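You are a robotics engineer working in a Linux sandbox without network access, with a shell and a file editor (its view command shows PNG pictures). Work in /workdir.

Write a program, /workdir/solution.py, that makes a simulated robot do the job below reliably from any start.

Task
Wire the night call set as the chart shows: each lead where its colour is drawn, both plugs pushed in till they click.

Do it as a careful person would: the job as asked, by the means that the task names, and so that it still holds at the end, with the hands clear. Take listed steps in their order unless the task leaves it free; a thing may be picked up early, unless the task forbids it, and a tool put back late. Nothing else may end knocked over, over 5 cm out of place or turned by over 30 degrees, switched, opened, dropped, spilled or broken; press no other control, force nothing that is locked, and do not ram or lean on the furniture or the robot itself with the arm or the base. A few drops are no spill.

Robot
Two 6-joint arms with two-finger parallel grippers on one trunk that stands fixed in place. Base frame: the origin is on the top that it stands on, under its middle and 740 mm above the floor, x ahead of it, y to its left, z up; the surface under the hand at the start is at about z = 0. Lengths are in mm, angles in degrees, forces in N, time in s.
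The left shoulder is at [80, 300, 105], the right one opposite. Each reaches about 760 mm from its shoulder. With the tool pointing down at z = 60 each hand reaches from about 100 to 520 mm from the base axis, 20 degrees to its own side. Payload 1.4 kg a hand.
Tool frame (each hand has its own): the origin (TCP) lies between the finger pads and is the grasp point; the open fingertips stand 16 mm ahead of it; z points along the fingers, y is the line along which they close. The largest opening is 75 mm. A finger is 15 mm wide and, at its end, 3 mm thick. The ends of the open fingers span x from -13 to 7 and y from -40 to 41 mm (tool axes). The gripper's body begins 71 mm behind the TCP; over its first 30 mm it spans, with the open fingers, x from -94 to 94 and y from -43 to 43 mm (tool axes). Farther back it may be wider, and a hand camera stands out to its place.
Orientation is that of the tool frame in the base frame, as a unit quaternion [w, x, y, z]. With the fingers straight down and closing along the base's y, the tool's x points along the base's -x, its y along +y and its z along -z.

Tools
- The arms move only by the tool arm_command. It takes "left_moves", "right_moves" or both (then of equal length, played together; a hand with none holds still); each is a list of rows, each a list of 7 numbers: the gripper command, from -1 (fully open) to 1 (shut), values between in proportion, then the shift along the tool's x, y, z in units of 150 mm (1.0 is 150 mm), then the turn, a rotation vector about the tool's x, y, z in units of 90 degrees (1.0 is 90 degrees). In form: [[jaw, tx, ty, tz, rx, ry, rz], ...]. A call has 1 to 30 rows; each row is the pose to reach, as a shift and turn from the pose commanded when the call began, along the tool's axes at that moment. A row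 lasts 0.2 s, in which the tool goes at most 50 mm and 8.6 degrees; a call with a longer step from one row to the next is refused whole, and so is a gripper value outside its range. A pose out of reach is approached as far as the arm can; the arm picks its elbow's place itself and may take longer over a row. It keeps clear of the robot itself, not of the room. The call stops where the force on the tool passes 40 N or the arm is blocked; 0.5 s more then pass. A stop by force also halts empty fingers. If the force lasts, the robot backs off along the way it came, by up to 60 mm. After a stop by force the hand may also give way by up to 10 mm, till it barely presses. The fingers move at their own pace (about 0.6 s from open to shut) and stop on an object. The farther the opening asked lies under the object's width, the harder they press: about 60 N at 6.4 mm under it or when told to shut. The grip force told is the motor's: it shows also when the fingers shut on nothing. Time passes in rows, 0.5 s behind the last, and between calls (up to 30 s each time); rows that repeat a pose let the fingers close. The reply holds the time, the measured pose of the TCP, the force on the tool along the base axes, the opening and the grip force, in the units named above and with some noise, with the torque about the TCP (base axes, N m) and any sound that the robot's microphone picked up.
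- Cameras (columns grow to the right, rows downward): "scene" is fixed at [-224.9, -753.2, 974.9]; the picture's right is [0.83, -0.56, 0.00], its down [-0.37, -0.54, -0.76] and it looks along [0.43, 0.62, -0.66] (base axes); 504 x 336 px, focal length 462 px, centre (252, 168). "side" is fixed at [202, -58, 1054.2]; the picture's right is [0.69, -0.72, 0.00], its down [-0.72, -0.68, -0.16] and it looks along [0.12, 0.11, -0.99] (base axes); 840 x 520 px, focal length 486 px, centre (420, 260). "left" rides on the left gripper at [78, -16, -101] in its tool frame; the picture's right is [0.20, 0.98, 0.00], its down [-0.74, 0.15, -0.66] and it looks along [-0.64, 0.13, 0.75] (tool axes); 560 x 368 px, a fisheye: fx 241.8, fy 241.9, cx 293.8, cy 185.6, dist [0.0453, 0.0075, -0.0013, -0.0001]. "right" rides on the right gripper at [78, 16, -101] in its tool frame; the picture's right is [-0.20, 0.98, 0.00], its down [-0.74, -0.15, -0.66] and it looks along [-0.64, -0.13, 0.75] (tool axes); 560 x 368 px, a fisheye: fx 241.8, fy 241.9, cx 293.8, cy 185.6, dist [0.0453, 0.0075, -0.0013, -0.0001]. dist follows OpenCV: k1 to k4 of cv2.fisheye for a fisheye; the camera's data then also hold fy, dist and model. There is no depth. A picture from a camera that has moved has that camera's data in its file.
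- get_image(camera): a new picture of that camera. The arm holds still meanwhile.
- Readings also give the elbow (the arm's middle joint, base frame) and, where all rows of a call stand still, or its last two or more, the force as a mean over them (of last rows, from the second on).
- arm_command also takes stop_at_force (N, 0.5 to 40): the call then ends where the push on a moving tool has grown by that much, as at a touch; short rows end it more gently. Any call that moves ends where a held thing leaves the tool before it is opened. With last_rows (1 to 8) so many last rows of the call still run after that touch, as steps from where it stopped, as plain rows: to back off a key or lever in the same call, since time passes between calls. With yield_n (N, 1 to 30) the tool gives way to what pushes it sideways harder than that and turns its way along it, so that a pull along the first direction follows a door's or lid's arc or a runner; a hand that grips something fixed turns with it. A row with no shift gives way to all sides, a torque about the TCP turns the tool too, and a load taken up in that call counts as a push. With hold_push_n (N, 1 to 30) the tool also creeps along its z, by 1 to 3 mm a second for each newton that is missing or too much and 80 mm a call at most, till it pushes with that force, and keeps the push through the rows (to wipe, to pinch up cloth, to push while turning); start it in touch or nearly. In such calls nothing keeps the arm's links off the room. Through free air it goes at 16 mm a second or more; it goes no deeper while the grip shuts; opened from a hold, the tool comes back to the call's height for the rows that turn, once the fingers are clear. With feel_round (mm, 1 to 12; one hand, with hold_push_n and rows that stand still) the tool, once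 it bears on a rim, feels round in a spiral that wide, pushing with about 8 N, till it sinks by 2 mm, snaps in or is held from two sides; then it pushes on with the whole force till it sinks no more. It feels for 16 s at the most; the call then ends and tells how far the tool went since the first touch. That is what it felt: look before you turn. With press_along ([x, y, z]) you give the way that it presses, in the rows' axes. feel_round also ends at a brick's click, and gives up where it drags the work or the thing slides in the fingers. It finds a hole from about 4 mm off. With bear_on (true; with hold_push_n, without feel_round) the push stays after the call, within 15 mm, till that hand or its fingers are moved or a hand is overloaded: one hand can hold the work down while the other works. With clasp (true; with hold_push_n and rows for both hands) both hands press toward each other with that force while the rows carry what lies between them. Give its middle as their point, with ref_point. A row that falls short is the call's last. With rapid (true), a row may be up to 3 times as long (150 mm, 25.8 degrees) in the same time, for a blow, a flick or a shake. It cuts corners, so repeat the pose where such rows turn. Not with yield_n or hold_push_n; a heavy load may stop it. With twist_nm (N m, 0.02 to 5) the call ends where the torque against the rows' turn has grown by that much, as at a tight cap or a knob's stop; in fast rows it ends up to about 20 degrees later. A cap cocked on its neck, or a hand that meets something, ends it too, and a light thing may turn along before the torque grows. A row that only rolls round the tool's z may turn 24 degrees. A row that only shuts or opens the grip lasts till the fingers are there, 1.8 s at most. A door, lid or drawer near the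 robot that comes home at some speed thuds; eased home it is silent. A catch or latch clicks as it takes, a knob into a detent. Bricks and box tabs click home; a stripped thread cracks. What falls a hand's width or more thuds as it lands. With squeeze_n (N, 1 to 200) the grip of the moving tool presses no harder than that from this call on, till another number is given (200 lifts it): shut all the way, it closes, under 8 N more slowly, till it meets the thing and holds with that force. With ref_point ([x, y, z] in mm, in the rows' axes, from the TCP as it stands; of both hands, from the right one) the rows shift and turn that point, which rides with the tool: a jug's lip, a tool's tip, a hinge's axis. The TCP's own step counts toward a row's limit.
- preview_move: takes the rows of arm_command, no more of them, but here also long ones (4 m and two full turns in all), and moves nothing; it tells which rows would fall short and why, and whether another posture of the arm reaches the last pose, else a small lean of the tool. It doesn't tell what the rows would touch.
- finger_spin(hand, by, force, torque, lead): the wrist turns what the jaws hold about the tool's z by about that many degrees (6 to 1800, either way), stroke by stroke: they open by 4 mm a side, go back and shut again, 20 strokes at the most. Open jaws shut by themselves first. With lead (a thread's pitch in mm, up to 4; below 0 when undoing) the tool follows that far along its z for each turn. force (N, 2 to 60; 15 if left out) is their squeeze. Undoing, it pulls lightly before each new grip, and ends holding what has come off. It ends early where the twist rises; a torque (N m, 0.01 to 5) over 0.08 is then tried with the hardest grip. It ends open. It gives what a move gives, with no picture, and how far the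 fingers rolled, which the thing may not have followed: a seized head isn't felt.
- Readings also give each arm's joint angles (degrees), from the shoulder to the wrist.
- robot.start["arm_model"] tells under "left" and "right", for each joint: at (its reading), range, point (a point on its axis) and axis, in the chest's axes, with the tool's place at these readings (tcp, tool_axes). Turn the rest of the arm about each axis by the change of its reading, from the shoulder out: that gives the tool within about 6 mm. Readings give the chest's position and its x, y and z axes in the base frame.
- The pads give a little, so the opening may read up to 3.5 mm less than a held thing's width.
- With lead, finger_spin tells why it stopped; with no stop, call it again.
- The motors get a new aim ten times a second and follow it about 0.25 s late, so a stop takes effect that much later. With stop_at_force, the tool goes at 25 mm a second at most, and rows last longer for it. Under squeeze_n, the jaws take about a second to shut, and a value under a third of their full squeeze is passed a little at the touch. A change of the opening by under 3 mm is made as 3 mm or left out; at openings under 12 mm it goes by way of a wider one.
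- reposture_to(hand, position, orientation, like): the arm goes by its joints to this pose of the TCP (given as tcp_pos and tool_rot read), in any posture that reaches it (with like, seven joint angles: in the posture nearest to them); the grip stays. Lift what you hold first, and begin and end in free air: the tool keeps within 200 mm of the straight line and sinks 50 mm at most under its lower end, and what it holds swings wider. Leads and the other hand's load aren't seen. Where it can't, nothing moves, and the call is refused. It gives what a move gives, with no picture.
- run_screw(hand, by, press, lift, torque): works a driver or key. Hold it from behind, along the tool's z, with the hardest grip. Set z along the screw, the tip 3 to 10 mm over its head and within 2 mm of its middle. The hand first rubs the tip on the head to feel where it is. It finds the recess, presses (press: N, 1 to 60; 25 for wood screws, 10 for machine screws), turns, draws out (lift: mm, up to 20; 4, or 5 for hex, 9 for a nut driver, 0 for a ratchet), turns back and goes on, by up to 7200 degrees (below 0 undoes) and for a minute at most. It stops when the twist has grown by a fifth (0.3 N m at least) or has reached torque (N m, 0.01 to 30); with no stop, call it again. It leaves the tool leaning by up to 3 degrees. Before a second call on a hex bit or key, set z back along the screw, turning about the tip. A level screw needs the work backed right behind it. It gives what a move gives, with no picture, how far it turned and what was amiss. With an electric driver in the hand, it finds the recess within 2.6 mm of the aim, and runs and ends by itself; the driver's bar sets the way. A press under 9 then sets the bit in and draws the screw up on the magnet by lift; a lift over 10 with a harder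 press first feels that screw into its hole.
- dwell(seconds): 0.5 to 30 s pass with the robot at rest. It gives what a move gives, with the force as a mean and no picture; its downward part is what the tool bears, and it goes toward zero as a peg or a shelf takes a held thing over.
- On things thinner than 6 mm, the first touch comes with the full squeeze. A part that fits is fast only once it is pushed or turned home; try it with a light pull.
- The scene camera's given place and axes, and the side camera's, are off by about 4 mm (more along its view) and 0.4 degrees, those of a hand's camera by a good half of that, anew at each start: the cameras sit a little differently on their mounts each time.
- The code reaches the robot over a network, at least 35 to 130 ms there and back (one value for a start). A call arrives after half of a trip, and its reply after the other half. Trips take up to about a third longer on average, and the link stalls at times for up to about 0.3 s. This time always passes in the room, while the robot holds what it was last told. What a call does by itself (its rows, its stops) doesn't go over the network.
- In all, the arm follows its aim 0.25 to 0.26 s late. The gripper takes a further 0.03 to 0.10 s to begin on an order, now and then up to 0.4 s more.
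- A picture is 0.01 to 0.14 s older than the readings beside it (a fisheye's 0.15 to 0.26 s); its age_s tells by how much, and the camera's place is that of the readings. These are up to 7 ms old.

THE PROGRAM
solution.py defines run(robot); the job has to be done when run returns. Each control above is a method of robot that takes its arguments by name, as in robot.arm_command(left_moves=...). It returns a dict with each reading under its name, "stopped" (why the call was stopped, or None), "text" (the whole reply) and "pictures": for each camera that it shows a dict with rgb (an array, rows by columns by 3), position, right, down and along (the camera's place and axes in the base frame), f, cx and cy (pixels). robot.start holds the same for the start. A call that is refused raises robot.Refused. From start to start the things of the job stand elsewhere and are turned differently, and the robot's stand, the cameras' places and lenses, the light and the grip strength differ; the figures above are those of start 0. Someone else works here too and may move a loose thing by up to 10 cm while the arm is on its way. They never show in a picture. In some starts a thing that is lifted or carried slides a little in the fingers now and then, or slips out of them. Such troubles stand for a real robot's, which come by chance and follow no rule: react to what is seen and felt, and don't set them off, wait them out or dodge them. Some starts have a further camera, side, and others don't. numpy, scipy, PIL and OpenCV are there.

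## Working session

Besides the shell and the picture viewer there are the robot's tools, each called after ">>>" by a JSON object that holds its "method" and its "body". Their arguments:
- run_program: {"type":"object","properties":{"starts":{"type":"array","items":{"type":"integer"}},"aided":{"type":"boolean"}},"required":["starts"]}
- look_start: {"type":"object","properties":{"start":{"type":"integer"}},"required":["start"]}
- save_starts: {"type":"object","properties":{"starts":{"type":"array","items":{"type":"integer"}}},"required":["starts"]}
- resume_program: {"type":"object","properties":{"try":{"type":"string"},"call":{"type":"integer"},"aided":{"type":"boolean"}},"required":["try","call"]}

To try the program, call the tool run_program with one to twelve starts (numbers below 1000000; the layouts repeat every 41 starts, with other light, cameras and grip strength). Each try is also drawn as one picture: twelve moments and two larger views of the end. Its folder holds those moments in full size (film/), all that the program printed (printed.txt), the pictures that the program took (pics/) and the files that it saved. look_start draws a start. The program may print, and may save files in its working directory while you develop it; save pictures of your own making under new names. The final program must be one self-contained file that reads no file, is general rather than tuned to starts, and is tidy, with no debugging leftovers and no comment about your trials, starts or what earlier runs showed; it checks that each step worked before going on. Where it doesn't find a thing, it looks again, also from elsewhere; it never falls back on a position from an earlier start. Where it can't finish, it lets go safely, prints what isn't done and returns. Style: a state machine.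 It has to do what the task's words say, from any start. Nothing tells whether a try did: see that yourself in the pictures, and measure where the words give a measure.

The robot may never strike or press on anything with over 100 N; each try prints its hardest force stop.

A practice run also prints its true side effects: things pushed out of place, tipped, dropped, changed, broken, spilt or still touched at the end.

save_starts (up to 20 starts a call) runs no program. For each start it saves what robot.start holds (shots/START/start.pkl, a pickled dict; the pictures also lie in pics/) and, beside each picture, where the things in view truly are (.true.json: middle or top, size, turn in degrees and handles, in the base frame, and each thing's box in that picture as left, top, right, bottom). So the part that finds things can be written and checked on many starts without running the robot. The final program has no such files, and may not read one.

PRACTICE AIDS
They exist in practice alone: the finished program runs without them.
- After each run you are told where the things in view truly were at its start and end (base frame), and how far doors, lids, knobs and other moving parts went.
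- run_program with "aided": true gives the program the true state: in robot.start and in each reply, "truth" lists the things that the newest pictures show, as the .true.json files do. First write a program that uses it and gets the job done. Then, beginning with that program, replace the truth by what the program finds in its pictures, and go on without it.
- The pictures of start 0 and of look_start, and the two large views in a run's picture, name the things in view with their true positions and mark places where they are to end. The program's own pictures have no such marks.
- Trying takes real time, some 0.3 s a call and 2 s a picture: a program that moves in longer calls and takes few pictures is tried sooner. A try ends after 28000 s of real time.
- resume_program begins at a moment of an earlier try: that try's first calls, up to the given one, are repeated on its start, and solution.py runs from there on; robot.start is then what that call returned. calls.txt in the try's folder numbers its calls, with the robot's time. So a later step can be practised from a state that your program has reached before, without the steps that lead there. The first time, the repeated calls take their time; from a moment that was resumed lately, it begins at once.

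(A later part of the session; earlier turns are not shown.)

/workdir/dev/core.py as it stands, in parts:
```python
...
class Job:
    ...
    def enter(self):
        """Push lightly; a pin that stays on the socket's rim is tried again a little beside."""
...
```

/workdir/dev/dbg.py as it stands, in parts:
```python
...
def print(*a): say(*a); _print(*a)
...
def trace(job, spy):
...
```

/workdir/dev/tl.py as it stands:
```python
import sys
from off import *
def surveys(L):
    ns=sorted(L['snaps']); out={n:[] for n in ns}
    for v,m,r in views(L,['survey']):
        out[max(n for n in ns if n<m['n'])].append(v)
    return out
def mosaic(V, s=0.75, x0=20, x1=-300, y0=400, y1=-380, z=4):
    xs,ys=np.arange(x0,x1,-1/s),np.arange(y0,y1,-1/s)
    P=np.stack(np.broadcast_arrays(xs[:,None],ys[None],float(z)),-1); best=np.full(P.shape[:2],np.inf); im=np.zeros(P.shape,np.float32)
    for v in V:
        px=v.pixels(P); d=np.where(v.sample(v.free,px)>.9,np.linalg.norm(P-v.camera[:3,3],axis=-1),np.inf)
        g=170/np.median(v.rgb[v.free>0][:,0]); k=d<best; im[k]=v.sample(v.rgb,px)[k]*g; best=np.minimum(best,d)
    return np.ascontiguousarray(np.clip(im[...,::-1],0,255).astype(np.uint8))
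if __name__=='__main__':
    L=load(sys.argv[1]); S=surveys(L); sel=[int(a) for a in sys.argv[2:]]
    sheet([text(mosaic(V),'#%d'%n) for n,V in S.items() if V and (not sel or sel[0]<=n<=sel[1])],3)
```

View /tmp/a.png

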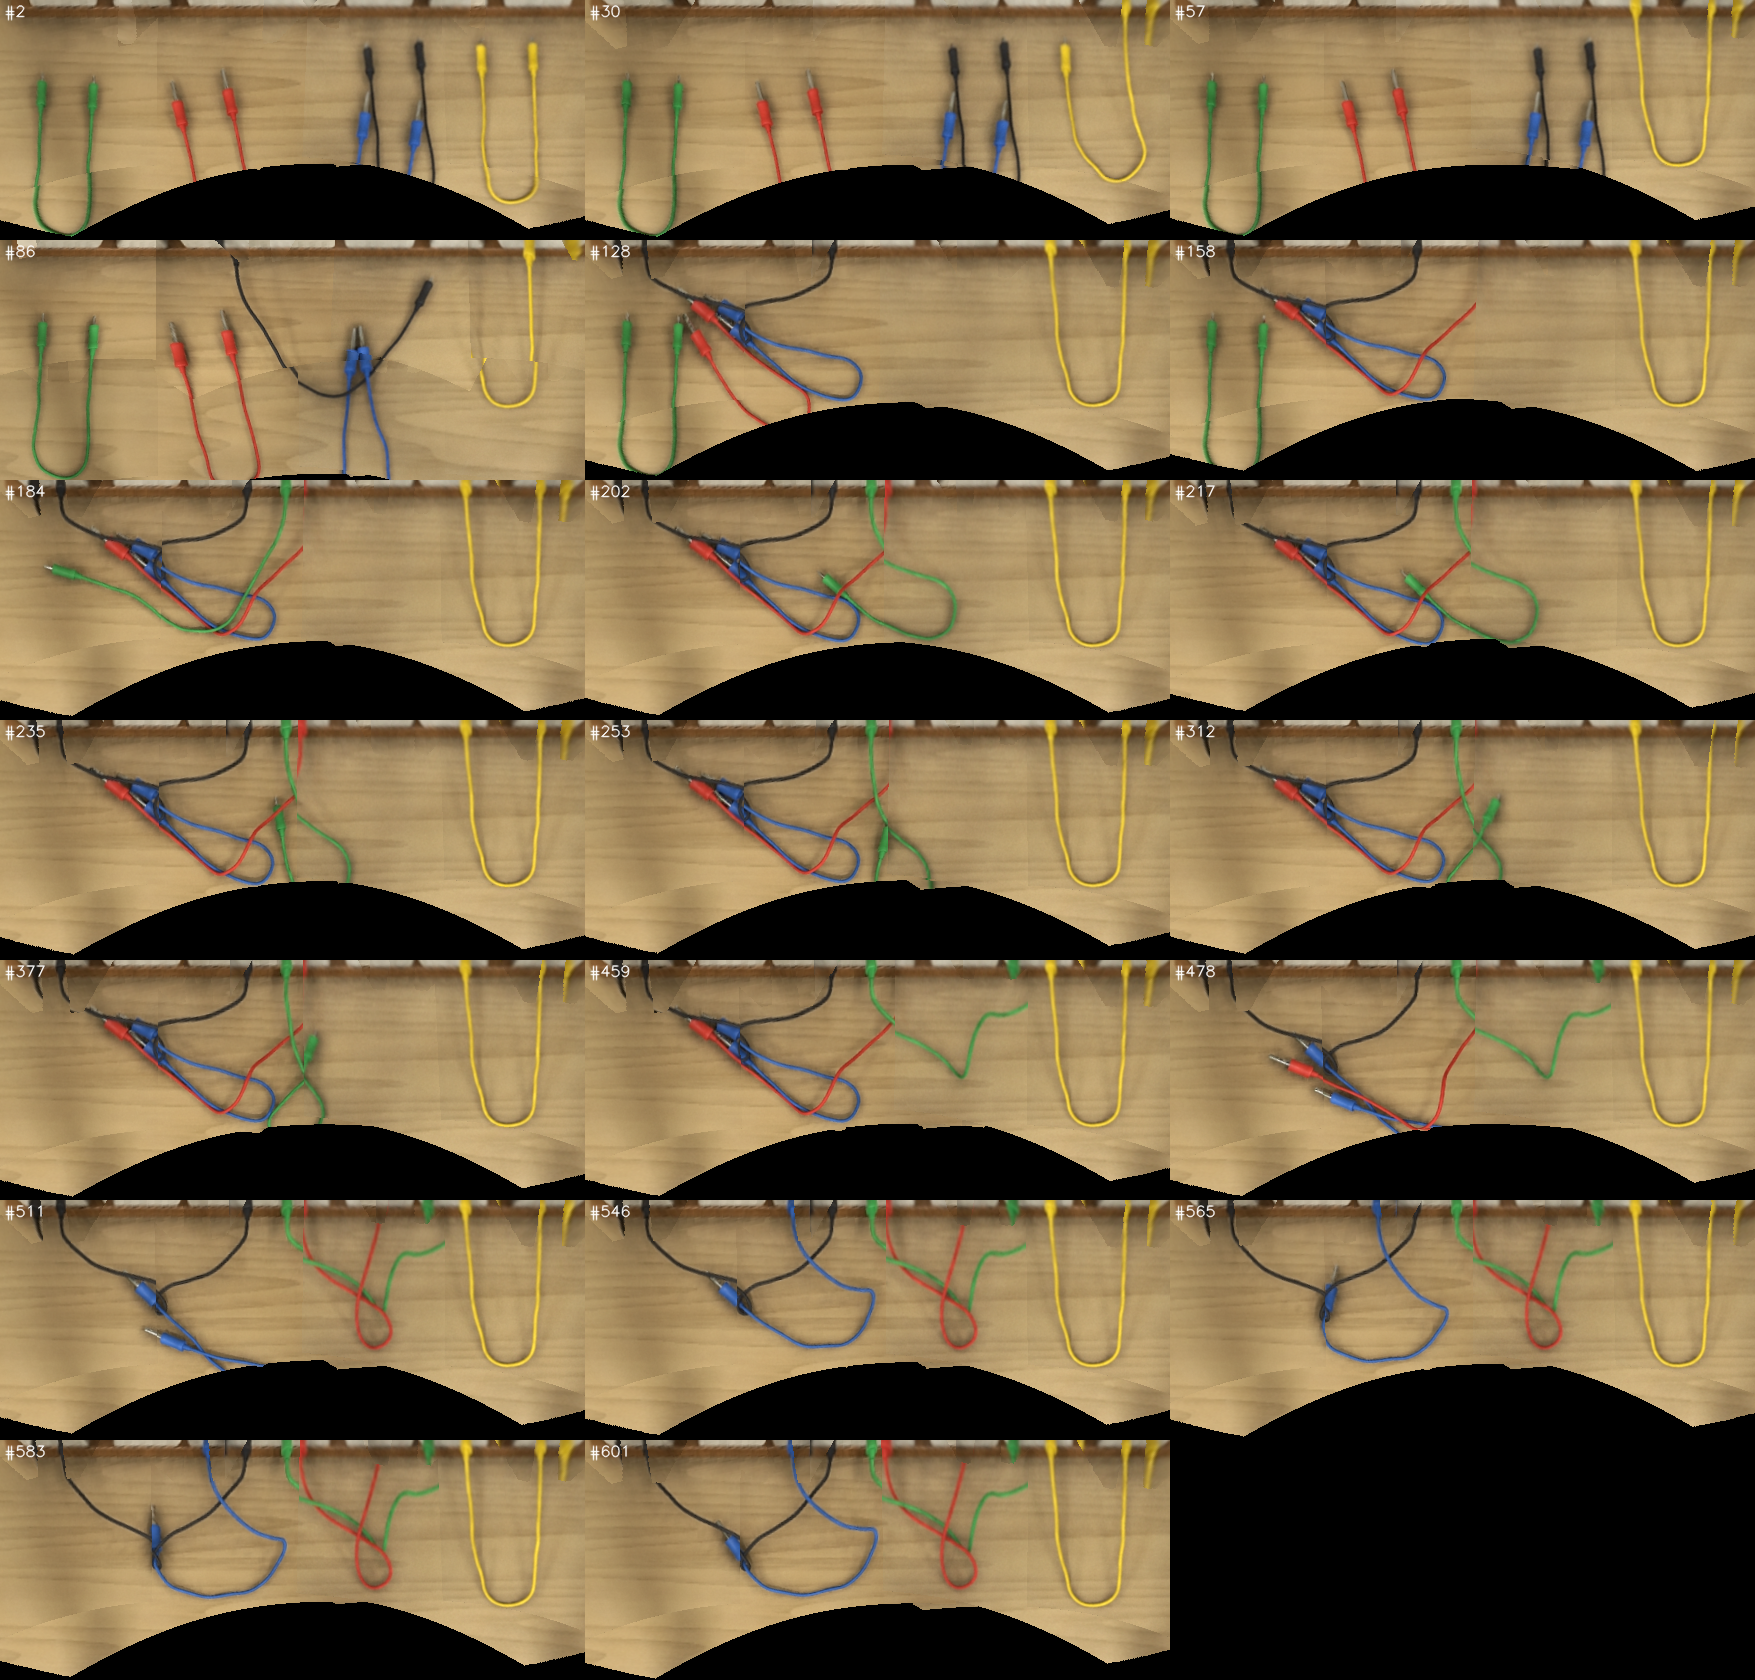

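```bash
cd /workdir/dev; cat > tr.sh <<'E'
#!/bin/bash
# short trace
grep -v "^     l" /workdir/runs/$1/trace.txt | grep -v -E "(carry|align|enter|release|press|lay_down|recover|withdraw): $" | sed -E 's/ cpu[0-9.]+//; s/ marks \[.*//; s/ sag .*//; s/ f0\.9[0-9]//g; s/behind 0 turned 0 //' | cut -c1-200
E
chmod +x tr.sh; ./tr.sh 014_start2 | grep -v -E "grip: held|approach" ; python3 tl.py 014_start2 0 420
```

```text
#0 t3 find_set: 
#2 t11 survey: bla(-83,45,-2) bla(-86,-23,-1) blu(-119,-127,30) blu(-86,-187,30) gre(-137,288,-25) gre(-109,350,-24) red(-129,123,1) red(-132,190,1) yel(-173,-301,12) yel(-189,-233,13)
#8 t11 choose: right yellow(-173,-301,12) way 0 -> 9
#29 t42 survey: bla(-83,45,-3) bla(-86,-24,-2) blu(-120,-127,30) blu(-87,-186,29) gre(-137,289,-25) gre(-108,350,-25) red(-130,122,1) red(-132,190,1) yel(-182,-197,53)
#35 t42 choose: right yellow(-182,-197,53) way 0 -> 8
#60 t78 survey: bla(-83,45,-2) bla(-86,-24,-2) blu(-120,-128,38) blu(-80,-187,43) gre(-137,289,-25) gre(-109,350,-24) red(-130,122,1) red(-132,190,1)
#66 t78 choose: left black(-83,45,-2) way 1 -> 3
#85 t106 survey: bla(-80,-27,-20) blu(-120,-128,39) blu(-80,-187,43) gre(-138,289,-25) gre(-109,350,-24) red(-130,122,1) red(-132,190,1)
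#91 t106 choose: left black(-80,-27,-20) way 2 -> 0
#116 t143 survey: blu(-120,-128,38) blu(-80,-187,43) gre(-137,289,-25) gre(-109,350,-24) red(-130,122,1) red(-132,191,1)
#122 t143 choose: left red(-130,122,1) way 0 -> 5
#151 t183 survey: blu(-120,-128,38) blu(-80,-187,43) gre(-137,289,-25) gre(-109,350,-25) red(-124,185,56)
#157 t183 choose: left red(-124,185,56) behind 34 turned 0 way 0 -> (array([-206.,  180.]), 0)
#170 t209 survey: blu(-120,-128,38) blu(-80,-187,43) gre(-137,289,-25) gre(-109,350,-25) red(-182,207,60)
#176 t209 choose: left red(-182,207,60) way 0 -> 6
#207 t255 survey: blu(-120,-128,38) blu(-80,-187,43) gre(-137,289,-25) gre(-108,350,-25)
#213 t255 choose: left green(-137,289,-25) way 0 -> 4
#235 t287 survey: blu(-120,-128,38) blu(-80,-186,43) gre(-108,285,64)
#241 t287 choose: left green(-108,285,64) way 0 -> (array([-136.,   96.]), 0)
#253 t310 survey: blu(-120,-128,38) blu(-80,-187,43) gre(-123,113,43)
#259 t310 choose: right green(-123,113,43) way 0 -> 7
#286 t350 survey: blu(-120,-128,38) blu(-80,-186,42)
#292 t350 choose: right blue(-80,-186,42) way 0 -> (array([-112., -192.]), 0)
#304 t372 survey: blu(-129,-137,42) blu(-97,-182,35)
#310 t372 choose: right blue(-129,-137,42) way 0 -> (array([-148., -156.]), 0)
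#322 t393 survey: blu(-143,-150,22) blu(-97,-183,34)
#328 t393 choose: right blue(-143,-150,22) way 0 -> (array([-160., -168.]), 0)
#340 t414 survey: blu(-154,-160,18) blu(-97,-183,33)
#346 t414 choose: right blue(-154,-160,18) way 0 -> (array([-160., -180.]), 0)
#358 t435 survey: blu(-153,-169,16) blu(-98,-183,31)
#364 t435 choose: right blue(-153,-169,16) way 0 -> (array([-172., -180.]), 0)
#376 t455 survey: blu(-163,-164,21) blu(-99,-183,30)
#382 t455 choose: right blue(-163,-164,21) way 0 -> (array([-184., -168.]), 0)
#394 t476 survey: blu(-174,-155,30) blu(-99,-183,30)
#400 t476 choose: right blue(-174,-155,30) way 0 -> (array([-172., -180.]), 0)
#412 t497 survey: blu(-164,-166,21) blu(-100,-184,31)
#418 t497 choose: right blue(-164,-166,21) way 0 -> (array([-148., -180.]), 0)
#430 t518 survey: blu(-143,-174,12) blu(-99,-186,32)
#436 t518 choose: right blue(-143,-174,12) way 0 -> (array([-160., -192.]), 0)
#448 t538 survey: blu(-155,-182,10) blu(-100,-186,30)
#454 t538 choose: right blue(-155,-182,10) way 0 -> (array([-172., -168.]), 0)
#466 t558 survey: blu(-166,-160,22) blu(-100,-187,30)
#472 t558 choose: right blue(-166,-160,22) way 0 -> (array([-172., -180.]), 0)
#484 t579 survey: blu(-164,-168,19) blu(-100,-188,30)
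#490 t579 choose: right blue(-164,-168,19) way 0 -> (array([-148., -156.]), 0)
#502 t600 survey: blu(-142,-152,19) blu(-100,-189,31)
#508 t600 choose: right blue(-142,-152,19) way 0 -> (array([-160., -168.]), 0)
#520 t621 survey: blu(-151,-160,18) blu(-100,-188,32)
#526 t621 choose: right blue(-151,-160,18) way 0 -> (array([-172., -156.]), 0)
#538 t642 survey: blu(-163,-148,29) blu(-101,-188,31)
#544 t642 choose: right blue(-163,-148,29) way 0 -> (array([-160., -168.]), 0)
#556 t663 survey: blu(-152,-161,18) blu(-101,-189,31)
#562 t663 choose: right blue(-152,-161,18) way 0 -> (array([-172., -156.]), 0)
#574 t683 survey: blu(-165,-151,25) blu(-101,-189,31)
#580 t683 choose: right blue(-165,-151,25) way 0 -> (array([-148., -168.]), 0)
#592 t704 survey: blu(-144,-166,12) blu(-101,-188,30)
#598 t704 choose: right blue(-144,-166,12) way 0 -> (array([-160., -180.]), 0)
#610 t724 survey: blu(-153,-173,12) blu(-101,-189,31)
#616 t724 choose: right blue(-153,-173,12) way 0 -> (array([-160., -192.]), 0)
#628 t744 survey: blu(-154,-186,9) blu(-101,-195,26)
#634 t744 choose: right blue(-154,-186,9) way 0 -> (array([-172., -168.]), 0)
#646 t764 survey: blu(-164,-160,22) blu(-101,-196,27)
#652 t764 choose: right blue(-154,-185,9) way 0 -> (array([-172., -168.]), 0)
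FILLED [0, 3, 4, 5, 6, 7, 8, 9] troubles 0 rounds 31
```

View /tmp/a.png

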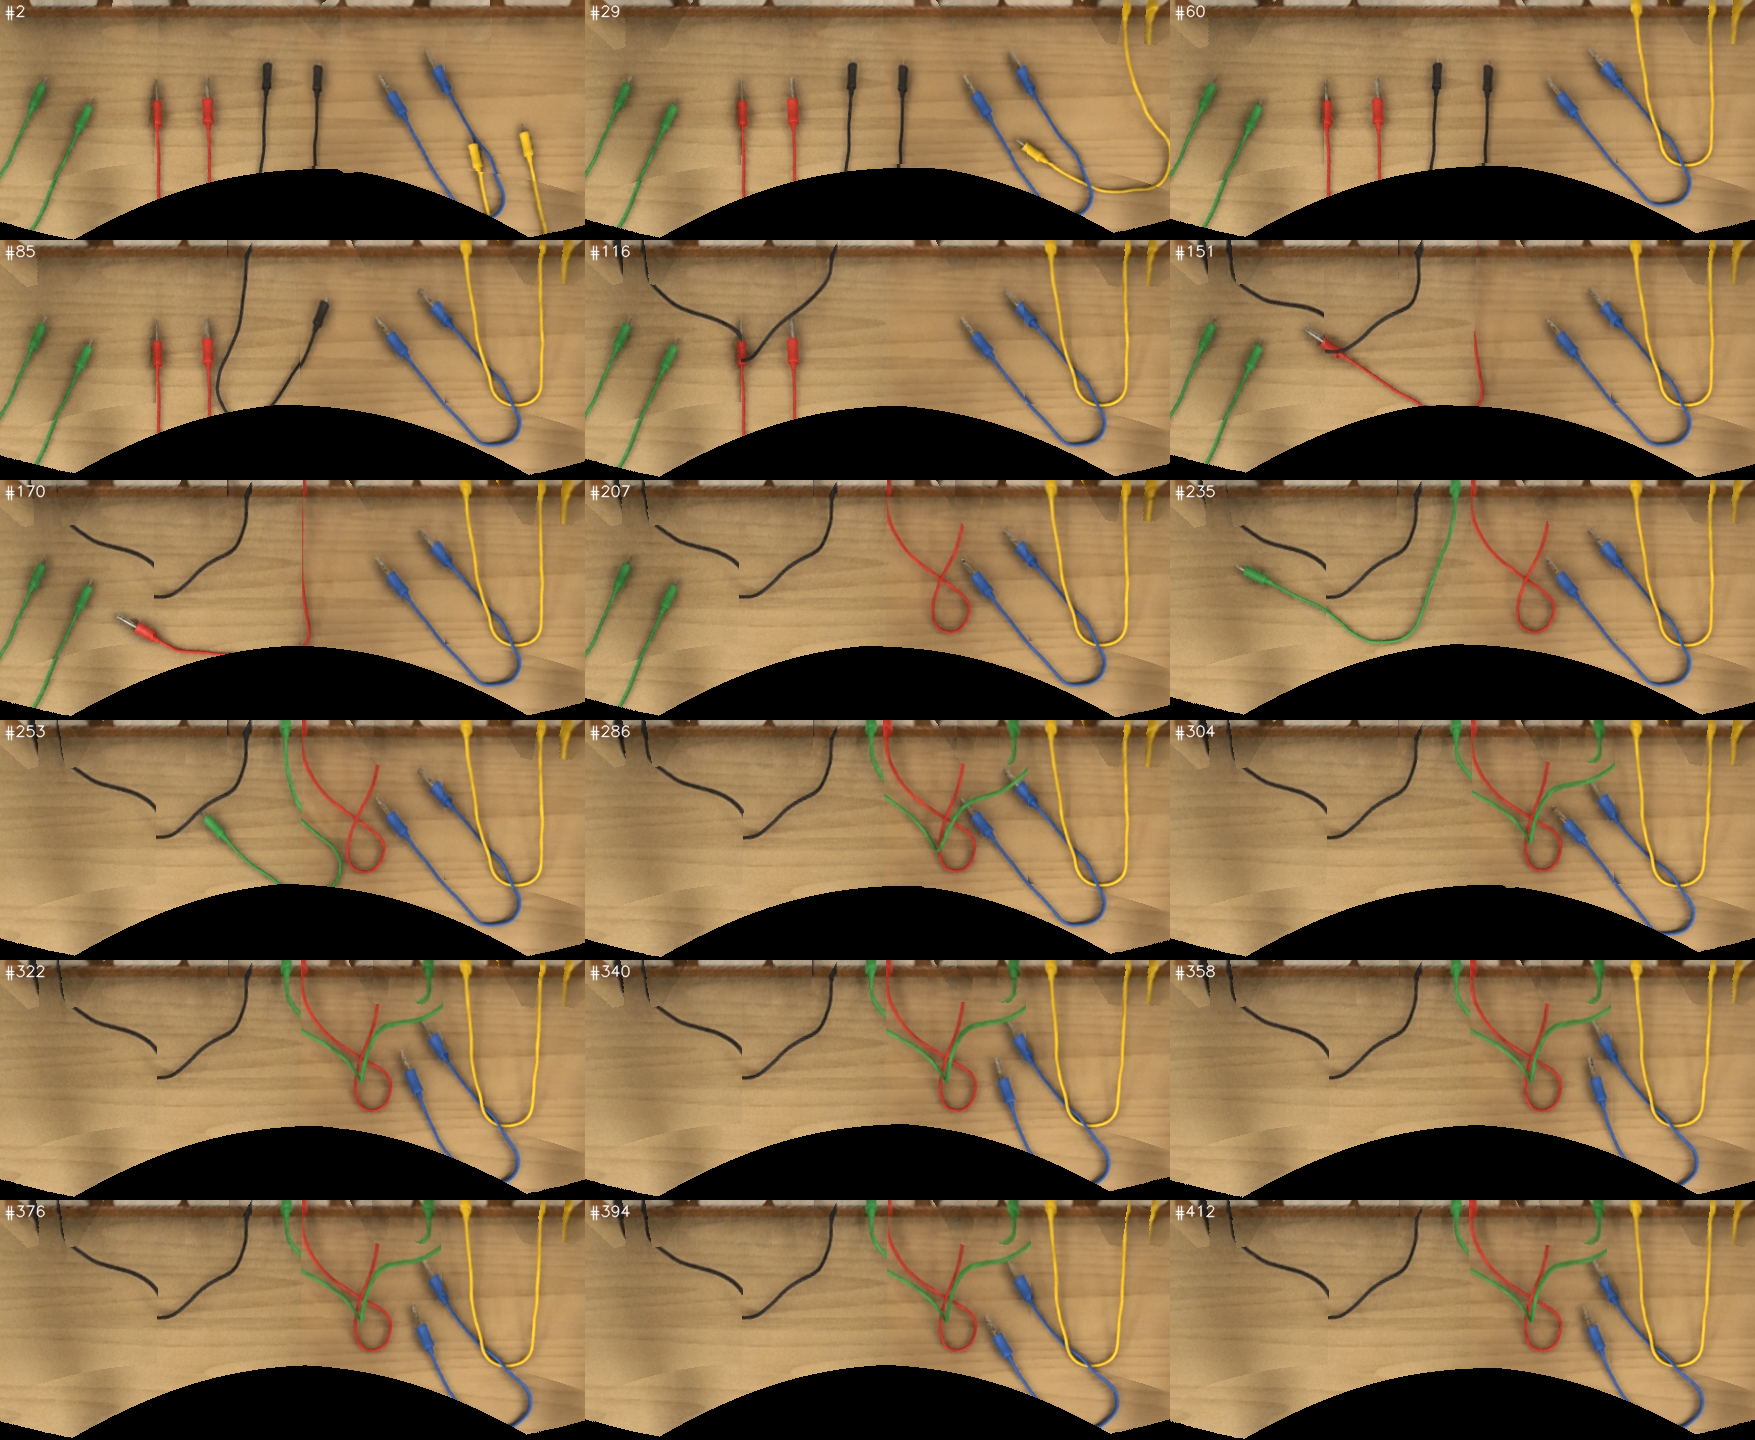

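```bash
cd /workdir/dev; ./tr.sh 014_start3 | grep -v -E "grip: held|approach" ; python3 tl.py 014_start3
```

```text
#0 t3 find_set: 
#2 t11 survey: bla(-69,-16,-6) bla(-61,52,-6) blu(-97,-135,-12) blu(-83,-69,-11) gre(-85,274,-32) gre(-49,331,-32) red(-139,125,-32) red(-102,182,-32) yel(-53,-263,4) yel(-59,-196,4)
#8 t11 choose: right yellow(-53,-263,4) way 0 -> 9
#30 t43 survey: bla(-61,52,-7) bla(-69,-16,-7) blu(-97,-136,-11) blu(-83,-69,-11) gre(-85,273,-32) gre(-49,331,-32) red(-139,124,-32) red(-103,182,-31) yel(-58,-196,13)
#36 t43 choose: right yellow(-58,-196,13) way 0 -> 8
#62 t80 survey: bla(-62,52,-7) bla(-69,-16,-7) blu(-97,-136,-11) blu(-83,-69,-11) gre(-85,273,-32) gre(-49,331,-31) red(-138,124,-32) red(-103,182,-32)
#68 t80 choose: left black(-62,52,-7) way 0 -> 3
#88 t110 survey: bla(-67,-18,-11) blu(-97,-136,-11) blu(-83,-69,-11) gre(-85,273,-31) gre(-49,330,-31) red(-138,125,-32) red(-102,182,-32)
#94 t110 choose: right black(-67,-18,-11) way 0 -> (array([-100.,  -24.]), 0)
#106 t131 survey: bla(-93,-35,-37) blu(-97,-136,-11) blu(-83,-69,-11) gre(-85,273,-32) gre(-49,330,-31) red(-138,124,-32) red(-102,182,-32)
#112 t131 choose: left black(-93,-35,-37) way 0 -> 0
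     !! stopped in row 2 (left hand): the arm was blocked; the commanded pose is now the measured one
#154 t189 survey: blu(-97,-135,-11) blu(-83,-69,-11) gre(-49,330,-32) gre(-88,275,-32) red(-138,125,-32) red(-103,182,-32)
#160 t189 choose: left blue(-83,-69,-11) way 0 -> 2
#186 t228 survey: blu(-95,-126,-58) gre(-87,274,-33) gre(-49,330,-32) red(-138,125,-32) red(-103,182,-32)
#192 t228 choose: left blue(-95,-126,-58) way 0 -> 1
#247 t302 survey: gre(-49,330,-32) gre(-87,275,-32) red(-138,125,-32) red(-103,182,-33)
#253 t302 choose: left red(-138,125,-32) way 0 -> 5
#255 t307 choose: left green(-87,275,-32) way 0 -> 4
#257 t315 grip: 
trouble in grip: the fingers are shut on 9.2 mm
#264 t324 survey: gre(-49,330,-32) gre(-85,273,-35) red(-138,125,-32) red(-103,182,-31)
#270 t324 choose: left red(-138,125,-32) way 0 -> 5
#272 t329 choose: left red(-138,124,-33) way 15 -> 5
#297 t363 survey: gre(-85,273,-35) gre(-49,330,-32) red(-105,216,44)
#303 t363 choose: right red(-105,216,44) way 3 -> 6
#305 t368 choose: right red(-106,216,43) behind 114 turned 0 way 0 -> (array([-214.,   12.]), 0)
#307 t376 grip: 
trouble in grip: the fingers are shut on 0.0 mm
#314 t386 survey: gre(-85,272,-35) gre(-48,330,-32) red(-112,223,61)
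#320 t386 choose: right red(-112,223,61) way 0 -> 6
#322 t391 choose: left green(-85,272,-35) behind 42 turned 0 way 0 -> (array([-166.,  312.]), 0)
#334 t415 survey: gre(-111,298,-12) gre(-62,333,-24) red(-112,221,61)
#340 t415 choose: right red(-112,221,61) way 25 -> 6
#342 t420 choose: left green(-111,298,-12) way 0 -> 4
#365 t455 survey: gre(-74,290,50) red(-112,223,63)
#371 t455 choose: left green(-74,290,50) way 16 -> (array([-112.,   96.]), 0)
#373 t461 choose: right red(-112,223,63) behind 74 turned 0 way 4 -> (array([-234.,   36.]), 0)
#375 t466 choose: right red(-113,225,63) behind 66 turned 0 way 7 -> (array([-166.,  120.]), 0)
#388 t494 survey: gre(-94,260,58) red(-91,164,54)
#394 t494 choose: left green(-94,260,58) way 0 -> (array([-100.,   72.]), 0)
#396 t500 choose: right red(-91,164,54) behind 34 turned 0 way 0 -> (array([-158.,  108.]), 0)
#409 t526 survey: gre(-94,257,60) red(-131,134,44)
#415 t526 choose: right red(-131,134,44) way 1 -> 6
#445 t568 survey: gre(-130,196,62)
#451 t568 choose: right green(-130,196,62) way 9 -> 7
#453 t572 choose: right green(-131,197,66) behind 82 turned 0 way 0 -> (array([-218.,   96.]), 0)
#455 t580 grip: 
trouble in grip: the fingers are shut on 0.0 mm
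#462 t591 survey: gre(-138,190,70)
#468 t591 choose: right green(-138,190,70) behind 90 turned 0 way 0 -> (array([-226.,   96.]), 0)
#481 t617 survey: gre(-150,126,31)
#487 t617 choose: left green(-150,126,31) behind 34 turned 0 way 0 -> (array([-194.,  108.]), 0)
#499 t638 survey: gre(-165,131,33)
#505 t638 choose: left green(-165,131,33) behind 34 turned 0 way 5 -> (array([-194.,  108.]), 0)
#517 t660 survey: gre(-165,127,33)
#523 t660 choose: right green(-165,127,33) way 25 -> 7
#556 t707 survey: 
#562 t707 choose: 
FILLED [0, 1, 2, 3, 4, 5, 6, 7, 8, 9] troubles 3 rounds 30
```

View /tmp/a.png

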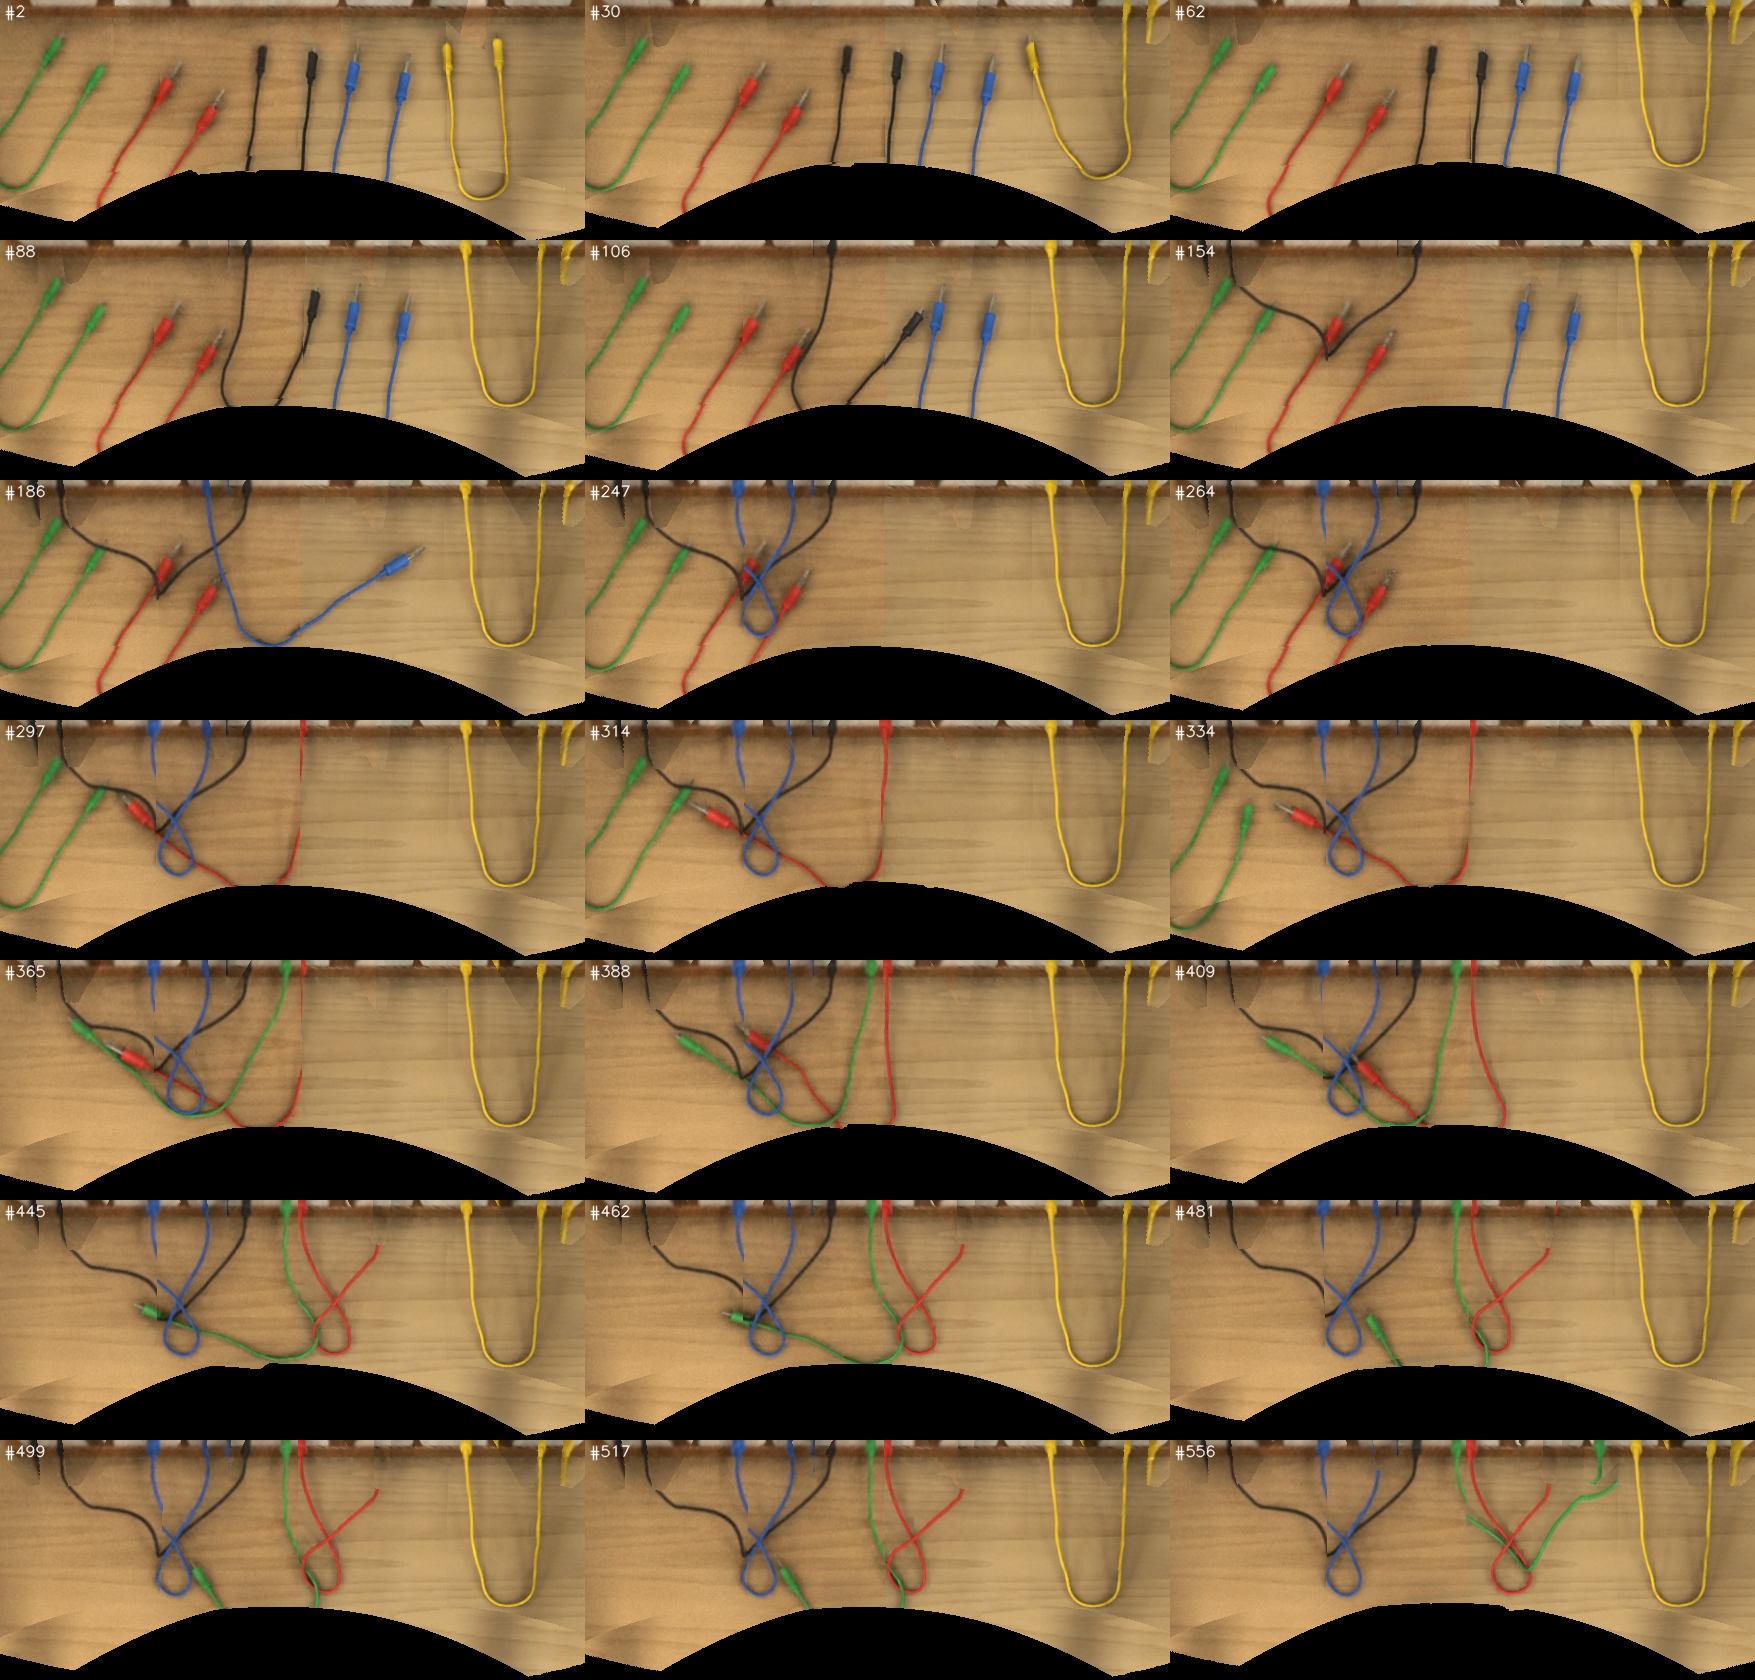

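```bash
cd /workdir/dev; cat > pr.py <<'E'
import sys,re
for run in sys.argv[1:]:
    cur='';looks=0;out=[]
    print(run)
    for l in open('/workdir/runs/%s/trace.txt'%run):
        m=re.search(r'choose: (\w+) (\w+)\(.*-> (\d)$',l.strip())
        if m: cur='%s %s %s'%(m[1][0],m[2][:3],m[3]); out=[]; looks=0
        if 'look align' in l: looks+=1
        m=re.search(r'look enter.* tip \[\s*(\S+)',l)
        if m: out.append('<%s>'%m[1])
        m=re.search(r'lean (\S+) (\S+) -> (\S+) askew \[\s*(\S+)\s+(\S+)\s+(\S+?)\s*\] e (\S+) Fx (\S+) ?(\w*)',l)
        if m and float(m[2])>7: out.append('%s:%s%s'%(m[2],m[3],'*' if m[9] else ''))
        if '!!' in l and out: out.append('STOP')
        if ' press:' in l: print('  ',cur,'looks',looks,' '.join(out)); out=[]; looks=0
E
python3 pr.py 014_start1 014_start2 014_start3
```

```text
014_start1
   r yel 9 looks 1 <5.1> 10:7.7 13:8.9 16:12.1*
   r yel 8 looks 1 <2.6> 10:8.3 10:8.6 13:12.8*
   l bla 3 looks 3 <1.5> 10:9.1*
   l bla 0 looks 2 <1.8> 10:5.1 13:6.4 16:6.7 19:10.5*
   l red 5 looks 1 <8.9> 10:17.6 13:18.8 16:22.8 16:28.5*
   l gre 4 looks 1 <5.> 10:10.6*
   r gre 7 looks 1 <7.7> 10:8.3 13:8.4 16:8.4 19:8.5 22:8.7 22:9.0 STOP
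   r gre 7 looks 1 <7.8> 10:8.3 13:8.4 16:8.6 19:8.7 22:8.9 22:8.9 STOP
   r gre 7 looks 1 <4.5> 10:5.6 13:5.6 16:5.6 19:5.8 22:6.0 22:6.2 22:8.3 STOP
   r gre 7 looks 4 <0.3> 10:0.8 13:1.0 16:1.0 19:1.4 22:1.3 STOP
   r gre 7 looks 2 <3.2> 10:4.0 13:4.2 16:4.3 19:4.5 22:4.8 22:4.9 22:7.0 STOP
   r gre 7 looks 9 <-1.1> <-1.1> <-1.1> <3.5> 10:7.5 13:7.6 16:8.1 19:8.1 22:7.9
   l red 6 looks 2 <9.9> 10:18.6 13:19.4 16:20.5 19:20.6 22:29.7*
   l blu 2 looks 3 <9.7> 10:21.3 13:21.1 16:30.9*
014_start2
   r yel 9 looks 2 <3.6> 10:10.0*
   r yel 8 looks 2 <3.5> 10:7.5 10:7.7 13:8.2 16:9.5 19:12.5*
   l bla 3 looks 1 <3.> 10:8.8*
   l bla 0 looks 2 <1.8> 10:5.4 10:5.8 13:6.1 16:7.8 19:10.5*
   l red 5 looks 4 <10.5> 10:19.2 13:20.2 16:30.2*
   l red 6 looks 4 <10.9> 10:14.9 13:15.2 16:15.4 19:15.8 22:16.3
   l gre 4 looks 1 <5.> 10:7.3 13:7.8 16:11.3*
   r gre 7 looks 4 <1.6> 10:6.8 10:7.8 13:10.6*
014_start3
   r yel 9 looks 2 <3.9> 10:7.3 13:11.5*
   r yel 8 looks 4 <1.5> 10:10.3 10:12.1*
   l bla 3 looks 1 <2.4> 10:5.1 13:9.1*
   l bla 0 looks 3 <1.3> 10:1.7 13:2.0 16:1.9 19:2.2 STOP
   l bla 0 looks 2 <1.3> 10:6.6 10:6.7 13:7.1 16:11.4*
   l blu 2 looks 2 <10.3> 10:20.7 13:21.5 16:22.0 19:31.8*
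   l blu 1 looks 10 <0.2> <0.2> <0.2> <1.8> 10:16.2 10:19.9 13:21.2 16:21.7 19:21.6 22:21.8
   l red 5 looks 1 <10.1> 10:18.6 13:19.7 16:24.2 16:26.6 19:30.6*
   l gre 4 looks 1 <6.> 10:8.0 13:7.7 16:7.8 19:12.2*
   r red 6 looks 4 <9.2> 10:19.9 13:25.4 13:29.8*
   r gre 7 looks 4 <-1.7> <3.1> 10:7.7 10:8.0 13:8.2 16:8.9 19:13.0*
```

```bash
cd /workdir/runs; sed -n '/^#263 /,/^#285 /p;/^#320 /,/^#332 /p;/^#385 /,/^#399 /p' 014_start1/trace.txt | cut -c1-170; echo; sed -n '/^#112 .*approach/,/^#151 /p' 014_start3/trace.txt | cut -c1-170 | head -48
```

```text
#263 t320 cpu0.2 grip: held [-0.6  0.   0.1  0.   0.1  0. ] w 11.4 sag [-0.1 -0.   0.1 -0.4  0.1 -0.1]
     look carry marks 17 tip [-13.   -0.3   1.2] turn [ 0.2 -0.3  0.1] [(array([-5.7, -3.9,  7.5]), 7)]
#268 t324 cpu0.1 carry: 
     look align marks 17 tip [-5.1 -0.6 -0.5] turn [-0.1 -0.3  0. ] [(array([-5.6, -3.8,  7.3]), 7)]
#270 t326 cpu0.1 align: 
     lean -1.0 1 -> 4.4 askew [ 0.5 -1.  -0.4] e 0.7 Fx -5 
     lean 0.0 7 -> 8.1 askew [ 0.6 -1.7 -0.2] e 6.4 Fx -14 
     look enter marks 15 tip [7.7 1.6 5.4] turn [ 0.7 -1.6  0. ] [(array([-5.3, -4.2,  6.9]), 8)]
#272 t329 cpu0.1 enter: 
     lean 12.0 7 -> 8.1 askew [0.3 0.7 0.4] e 9.7 Fx -17 
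     lean 12.0 10 -> 8.3 askew [0.3 0.6 0.4] e 13.6 Fx -17 
     lean 12.0 13 -> 8.4 askew [0.2 0.5 0.4] e 17.6 Fx -19 
     lean 12.0 16 -> 8.4 askew [0.2 0.4 0.4] e 21.4 Fx -13 
     lean 12.0 19 -> 8.5 askew [0.2 0.4 0.2] e 25.1 Fx -22 
     lean 12.0 22 -> 8.7 askew [ 0.3  0.1 -0.2] e 28.7 Fx -22 
     lean 12.0 22 -> 9.0 askew [-0.5 -0.  -0.3] e 29.1 Fx -20 
     !! stopped in row 1 (right hand): the arm was blocked; the commanded pose is now the measured one
#275 t340 cpu0.1 press: 
     look withdraw marks 16 tip [ 0.8 -1.6  1.1] turn [-0.7  2.4  0.1] [(array([-6.5, -4.8,  7.5]), 4)]
     lean -4.2 -3 -> -19.4 askew [-1.4  5.1  0.7] e 0.7 Fx 6 
     lean -19.4 0 -> -17.2 askew [0.  1.3 0.7] e 0.6 Fx 3 
#285 t343 cpu0.1 withdraw: 
#320 t384 cpu0.2 grip: held [0.2 0.  0.1 0.  0.2 0. ] w 11.4 sag [ 0.1  0.1 -0.2 -0.1  0.   0.1]
     look carry marks 17 tip [-14.    1.9   0.1] turn [ 0.4 -0.2 -0.1] [(array([ 2.3, -4.3,  3.6]), -10)]
#325 t388 cpu0.1 carry: 
     look align marks 17 tip [-4.   0.8  0.3] turn [ 0.3 -0.1 -0. ] [(array([ 2.3, -4.3,  4.5]), -11)]
#327 t390 cpu0.1 align: 
     lean -1.0 1 -> 1.3 askew [ 0.2 -0.1 -0. ] e 0.7 Fx -3 
     lean 0.0 7 -> 4.6 askew [ 0.1 -0.6 -0.1] e 7.0 Fx -8 
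     look enter marks 15 tip [ 4.5 -0.8  1.2] turn [-0.  -0.6  0. ] [(array([ 1.8, -4.9,  3.9]), -10)]
#329 t393 cpu0.1 enter: 
     lean 9.6 7 -> 5.6 askew [-0.5  0.6  0. ] e 8.7 Fx -18 
     lean 10.6 10 -> 5.6 askew [-0.5  0.7  0.1] e 13.1 Fx -15 
     lean 10.6 13 -> 5.6 askew [-0.6  0.5 -0.1] e 17.1 Fx -14 
     lean 10.6 16 -> 5.6 askew [-0.6  0.5 -0.1] e 21.1 Fx -18 
     lean 10.6 19 -> 5.8 askew [-0.7  0.4 -0.2] e 24.8 Fx -20 
     lean 10.8 22 -> 6.0 askew [-0.6  0.2 -0.1] e 28.4 Fx -17 
     lean 11.0 22 -> 6.2 askew [-1.6 -0.2  0.1] e 28.4 Fx -22 
     lean 11.2 22 -> 8.3 askew [-1.7 -0.2 -0.3] e 28.0 Fx -14 
     !! stopped in row 4 (right hand): the arm was blocked; the commanded pose is now the measured one
#332 t407 cpu0.1 press: 
#385 t458 cpu0.2 grip: held [-0.8  0.  -1.5  0.  -0.   0. ] w 11.2 sag [ 0.   0.  -0.1  0.1 -0.1  0. ]
     look carry marks 17 tip [-16.8  -0.8  -0.6] turn [-0.   0.4  0.1] [(array([ 3. , -4.6,  3.1]), -11)]
#390 t462 cpu0.1 carry: 
     look align marks 17 tip [-3.7  1.2  0.2] turn [ 0.3 -0.1  0.1] [(array([ 4. , -4.8,  3.6]), -11)]
     look align marks 17 tip [-4.7  0.4  0.2] turn [-0.3  0.2  0.2] [(array([ 3.9, -4.9,  3.5]), -11)]
#392 t466 cpu0.2 align: 
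     lean -1.0 1 -> 0.6 askew [ 0.1 -0.4 -0.2] e 1.0 Fx 1 
     lean 0.0 7 -> 3.5 askew [ 0.2 -0.9 -0.4] e 7.4 Fx -10 
     look enter marks 16 tip [ 3.2 -0.8  1.6] turn [ 0.1 -0.8 -0.3] [(array([ 3. , -5. ,  3.5]), -10)]
#396 t470 cpu0.1 enter: 
     lean 8.5 10 -> 4.0 askew [-0.3 -0.2 -0.3] e 12.1 Fx -21 
     lean 9.0 13 -> 4.2 askew [-0.3  0.  -0.3] e 15.9 Fx -17 
     lean 9.2 16 -> 4.3 askew [-0.3  0.1 -0.3] e 19.8 Fx -28 
     lean 9.3 19 -> 4.5 askew [-0.4  0.2 -0.3] e 23.7 Fx -31 
     lean 9.5 22 -> 4.8 askew [-0.4  0.1 -0.4] e 27.4 Fx -28 
     lean 9.8 22 -> 4.9 askew [-0.7  0.9 -0.2] e 28.9 Fx -26 
     lean 9.9 22 -> 7.0 askew [-1.3  0.5  0.6] e 28.5 Fx -17 
     !! stopped in row 3 (right hand): the arm was blocked; the commanded pose is now the measured one
#399 t483 cpu0.1 press: 

#112 t136 cpu0.2 approach: [-93.2 -36.2] yaw -38.6 fit 0.97 cord 1.00 way 0 pull 0
#114 t141 cpu0.2 grip: held [ 1.1  0.  -0.7  0.   0.1  0. ] w 10.8 sag [ 0.   0.2  0.  -0.1 -0.  -0.2]
     look carry marks 14 tip [-13.5  -2.9   0.7] turn [-0.3 -0.4 -0.3] [(array([  1. , -12.5,   1.4]), 0)]
#119 t146 cpu0.1 carry: 
     look align marks 11 tip [-5.2  0.8 -0.4] turn [-0.1  0.   0. ] [(array([  1.9, -12.3,   1.4]), -1)]
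     look align marks 10 tip [-5.5  1.2 -1.1] turn [ 0.2 -0.   0.2] [(array([  1.2, -12.6,   1.1]), -1)]
     look align marks 10 tip [-5.1  0.1  0.4] turn [0.2 0.2 0.3] [(array([  1.7, -12.5,   1.5]), -1)]
#121 t153 cpu0.2 align: 
     lean -1.0 1 -> 1.1 askew [ 0.  -0.4  0.4] e 0.9 Fx -6 
     lean 0.0 7 -> 1.3 askew [-0.1 -0.4  0.4] e 8.8 Fx -13 
     look enter marks 10 tip [1.3 1.3 2. ] turn [-0.  -0.5  0.3] [(array([  1.3, -11.8,   1.2]), 0)]
#127 t156 cpu0.1 enter: 
     lean 6.3 10 -> 1.7 askew [-0.   0.4  0.3] e 14.0 Fx -21 
     lean 6.7 13 -> 2.0 askew [0.1 0.4 0.3] e 18.3 Fx -22 
     lean 7.0 16 -> 1.9 askew [-0.2  0.3  0.1] e 22.4 Fx -18 
     lean 6.9 19 -> 2.2 askew [-0.1  0.3  0. ] e 26.6 Fx -26 
     !! stopped in row 2 (left hand): the arm was blocked; the commanded pose is now the measured one
#130 t163 cpu0.0 press: 
     look withdraw marks 10 tip [-5.9  1.8 -1.2] turn [-0.   2.2 -0.2] [(array([  1.5, -12.4,   1.3]), -3)]
     lean -10.9 -3 -> -26.5 askew [0.1 4.8 0. ] e 0.5 Fx 5 
     lean -26.5 0 -> -24.2 askew [0.2 0.9 0.3] e 0.7 Fx 5 
#136 t165 cpu0.1 withdraw: 
     look align marks 11 tip [-5.6  0.3 -1.6] turn [ 0.1  0.  -0. ] [(array([  1.2, -11.8,   1.6]), -1)]
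     look align marks 11 tip [-4.9 -0.   0.2] turn [ 0.2 -0.1 -0. ] [(array([  1.5, -12.5,   1.9]), 0)]
#139 t170 cpu0.2 align: 
     lean -1.0 1 -> 1.2 askew [ 0.1 -0.2  0.4] e 1.0 Fx -6 
     lean 0.0 7 -> 1.6 askew [-0.  -0.1  0.4] e 9.1 Fx -14 
     look enter marks 10 tip [1.3 1.1 1.6] turn [ 0.1 -0.1  0.5] [(array([  1.3, -12.6,   1.5]), 0)]
#143 t173 cpu0.1 enter: 
     lean 6.6 10 -> 6.6 askew [-0.2  0.1  0.4] e 12.7 Fx -17 
     lean 10.0 10 -> 6.7 askew [-0.2  0.7  0.2] e 13.7 Fx -13 
     lean 10.0 13 -> 7.1 askew [-0.3  0.7  0.2] e 18.4 Fx -18 
     lean 10.0 16 -> 11.4 askew [-0.4 -0.4  0.2] e 21.3 Fx -12 CLICK
     lean 9.0 0 -> 10.4 askew [-0.5  0.1  0.1] e 0.7 Fx -2 CLICK
#146 t180 cpu0.0 press: 
#151 t183 cpu0.1 release: 
```

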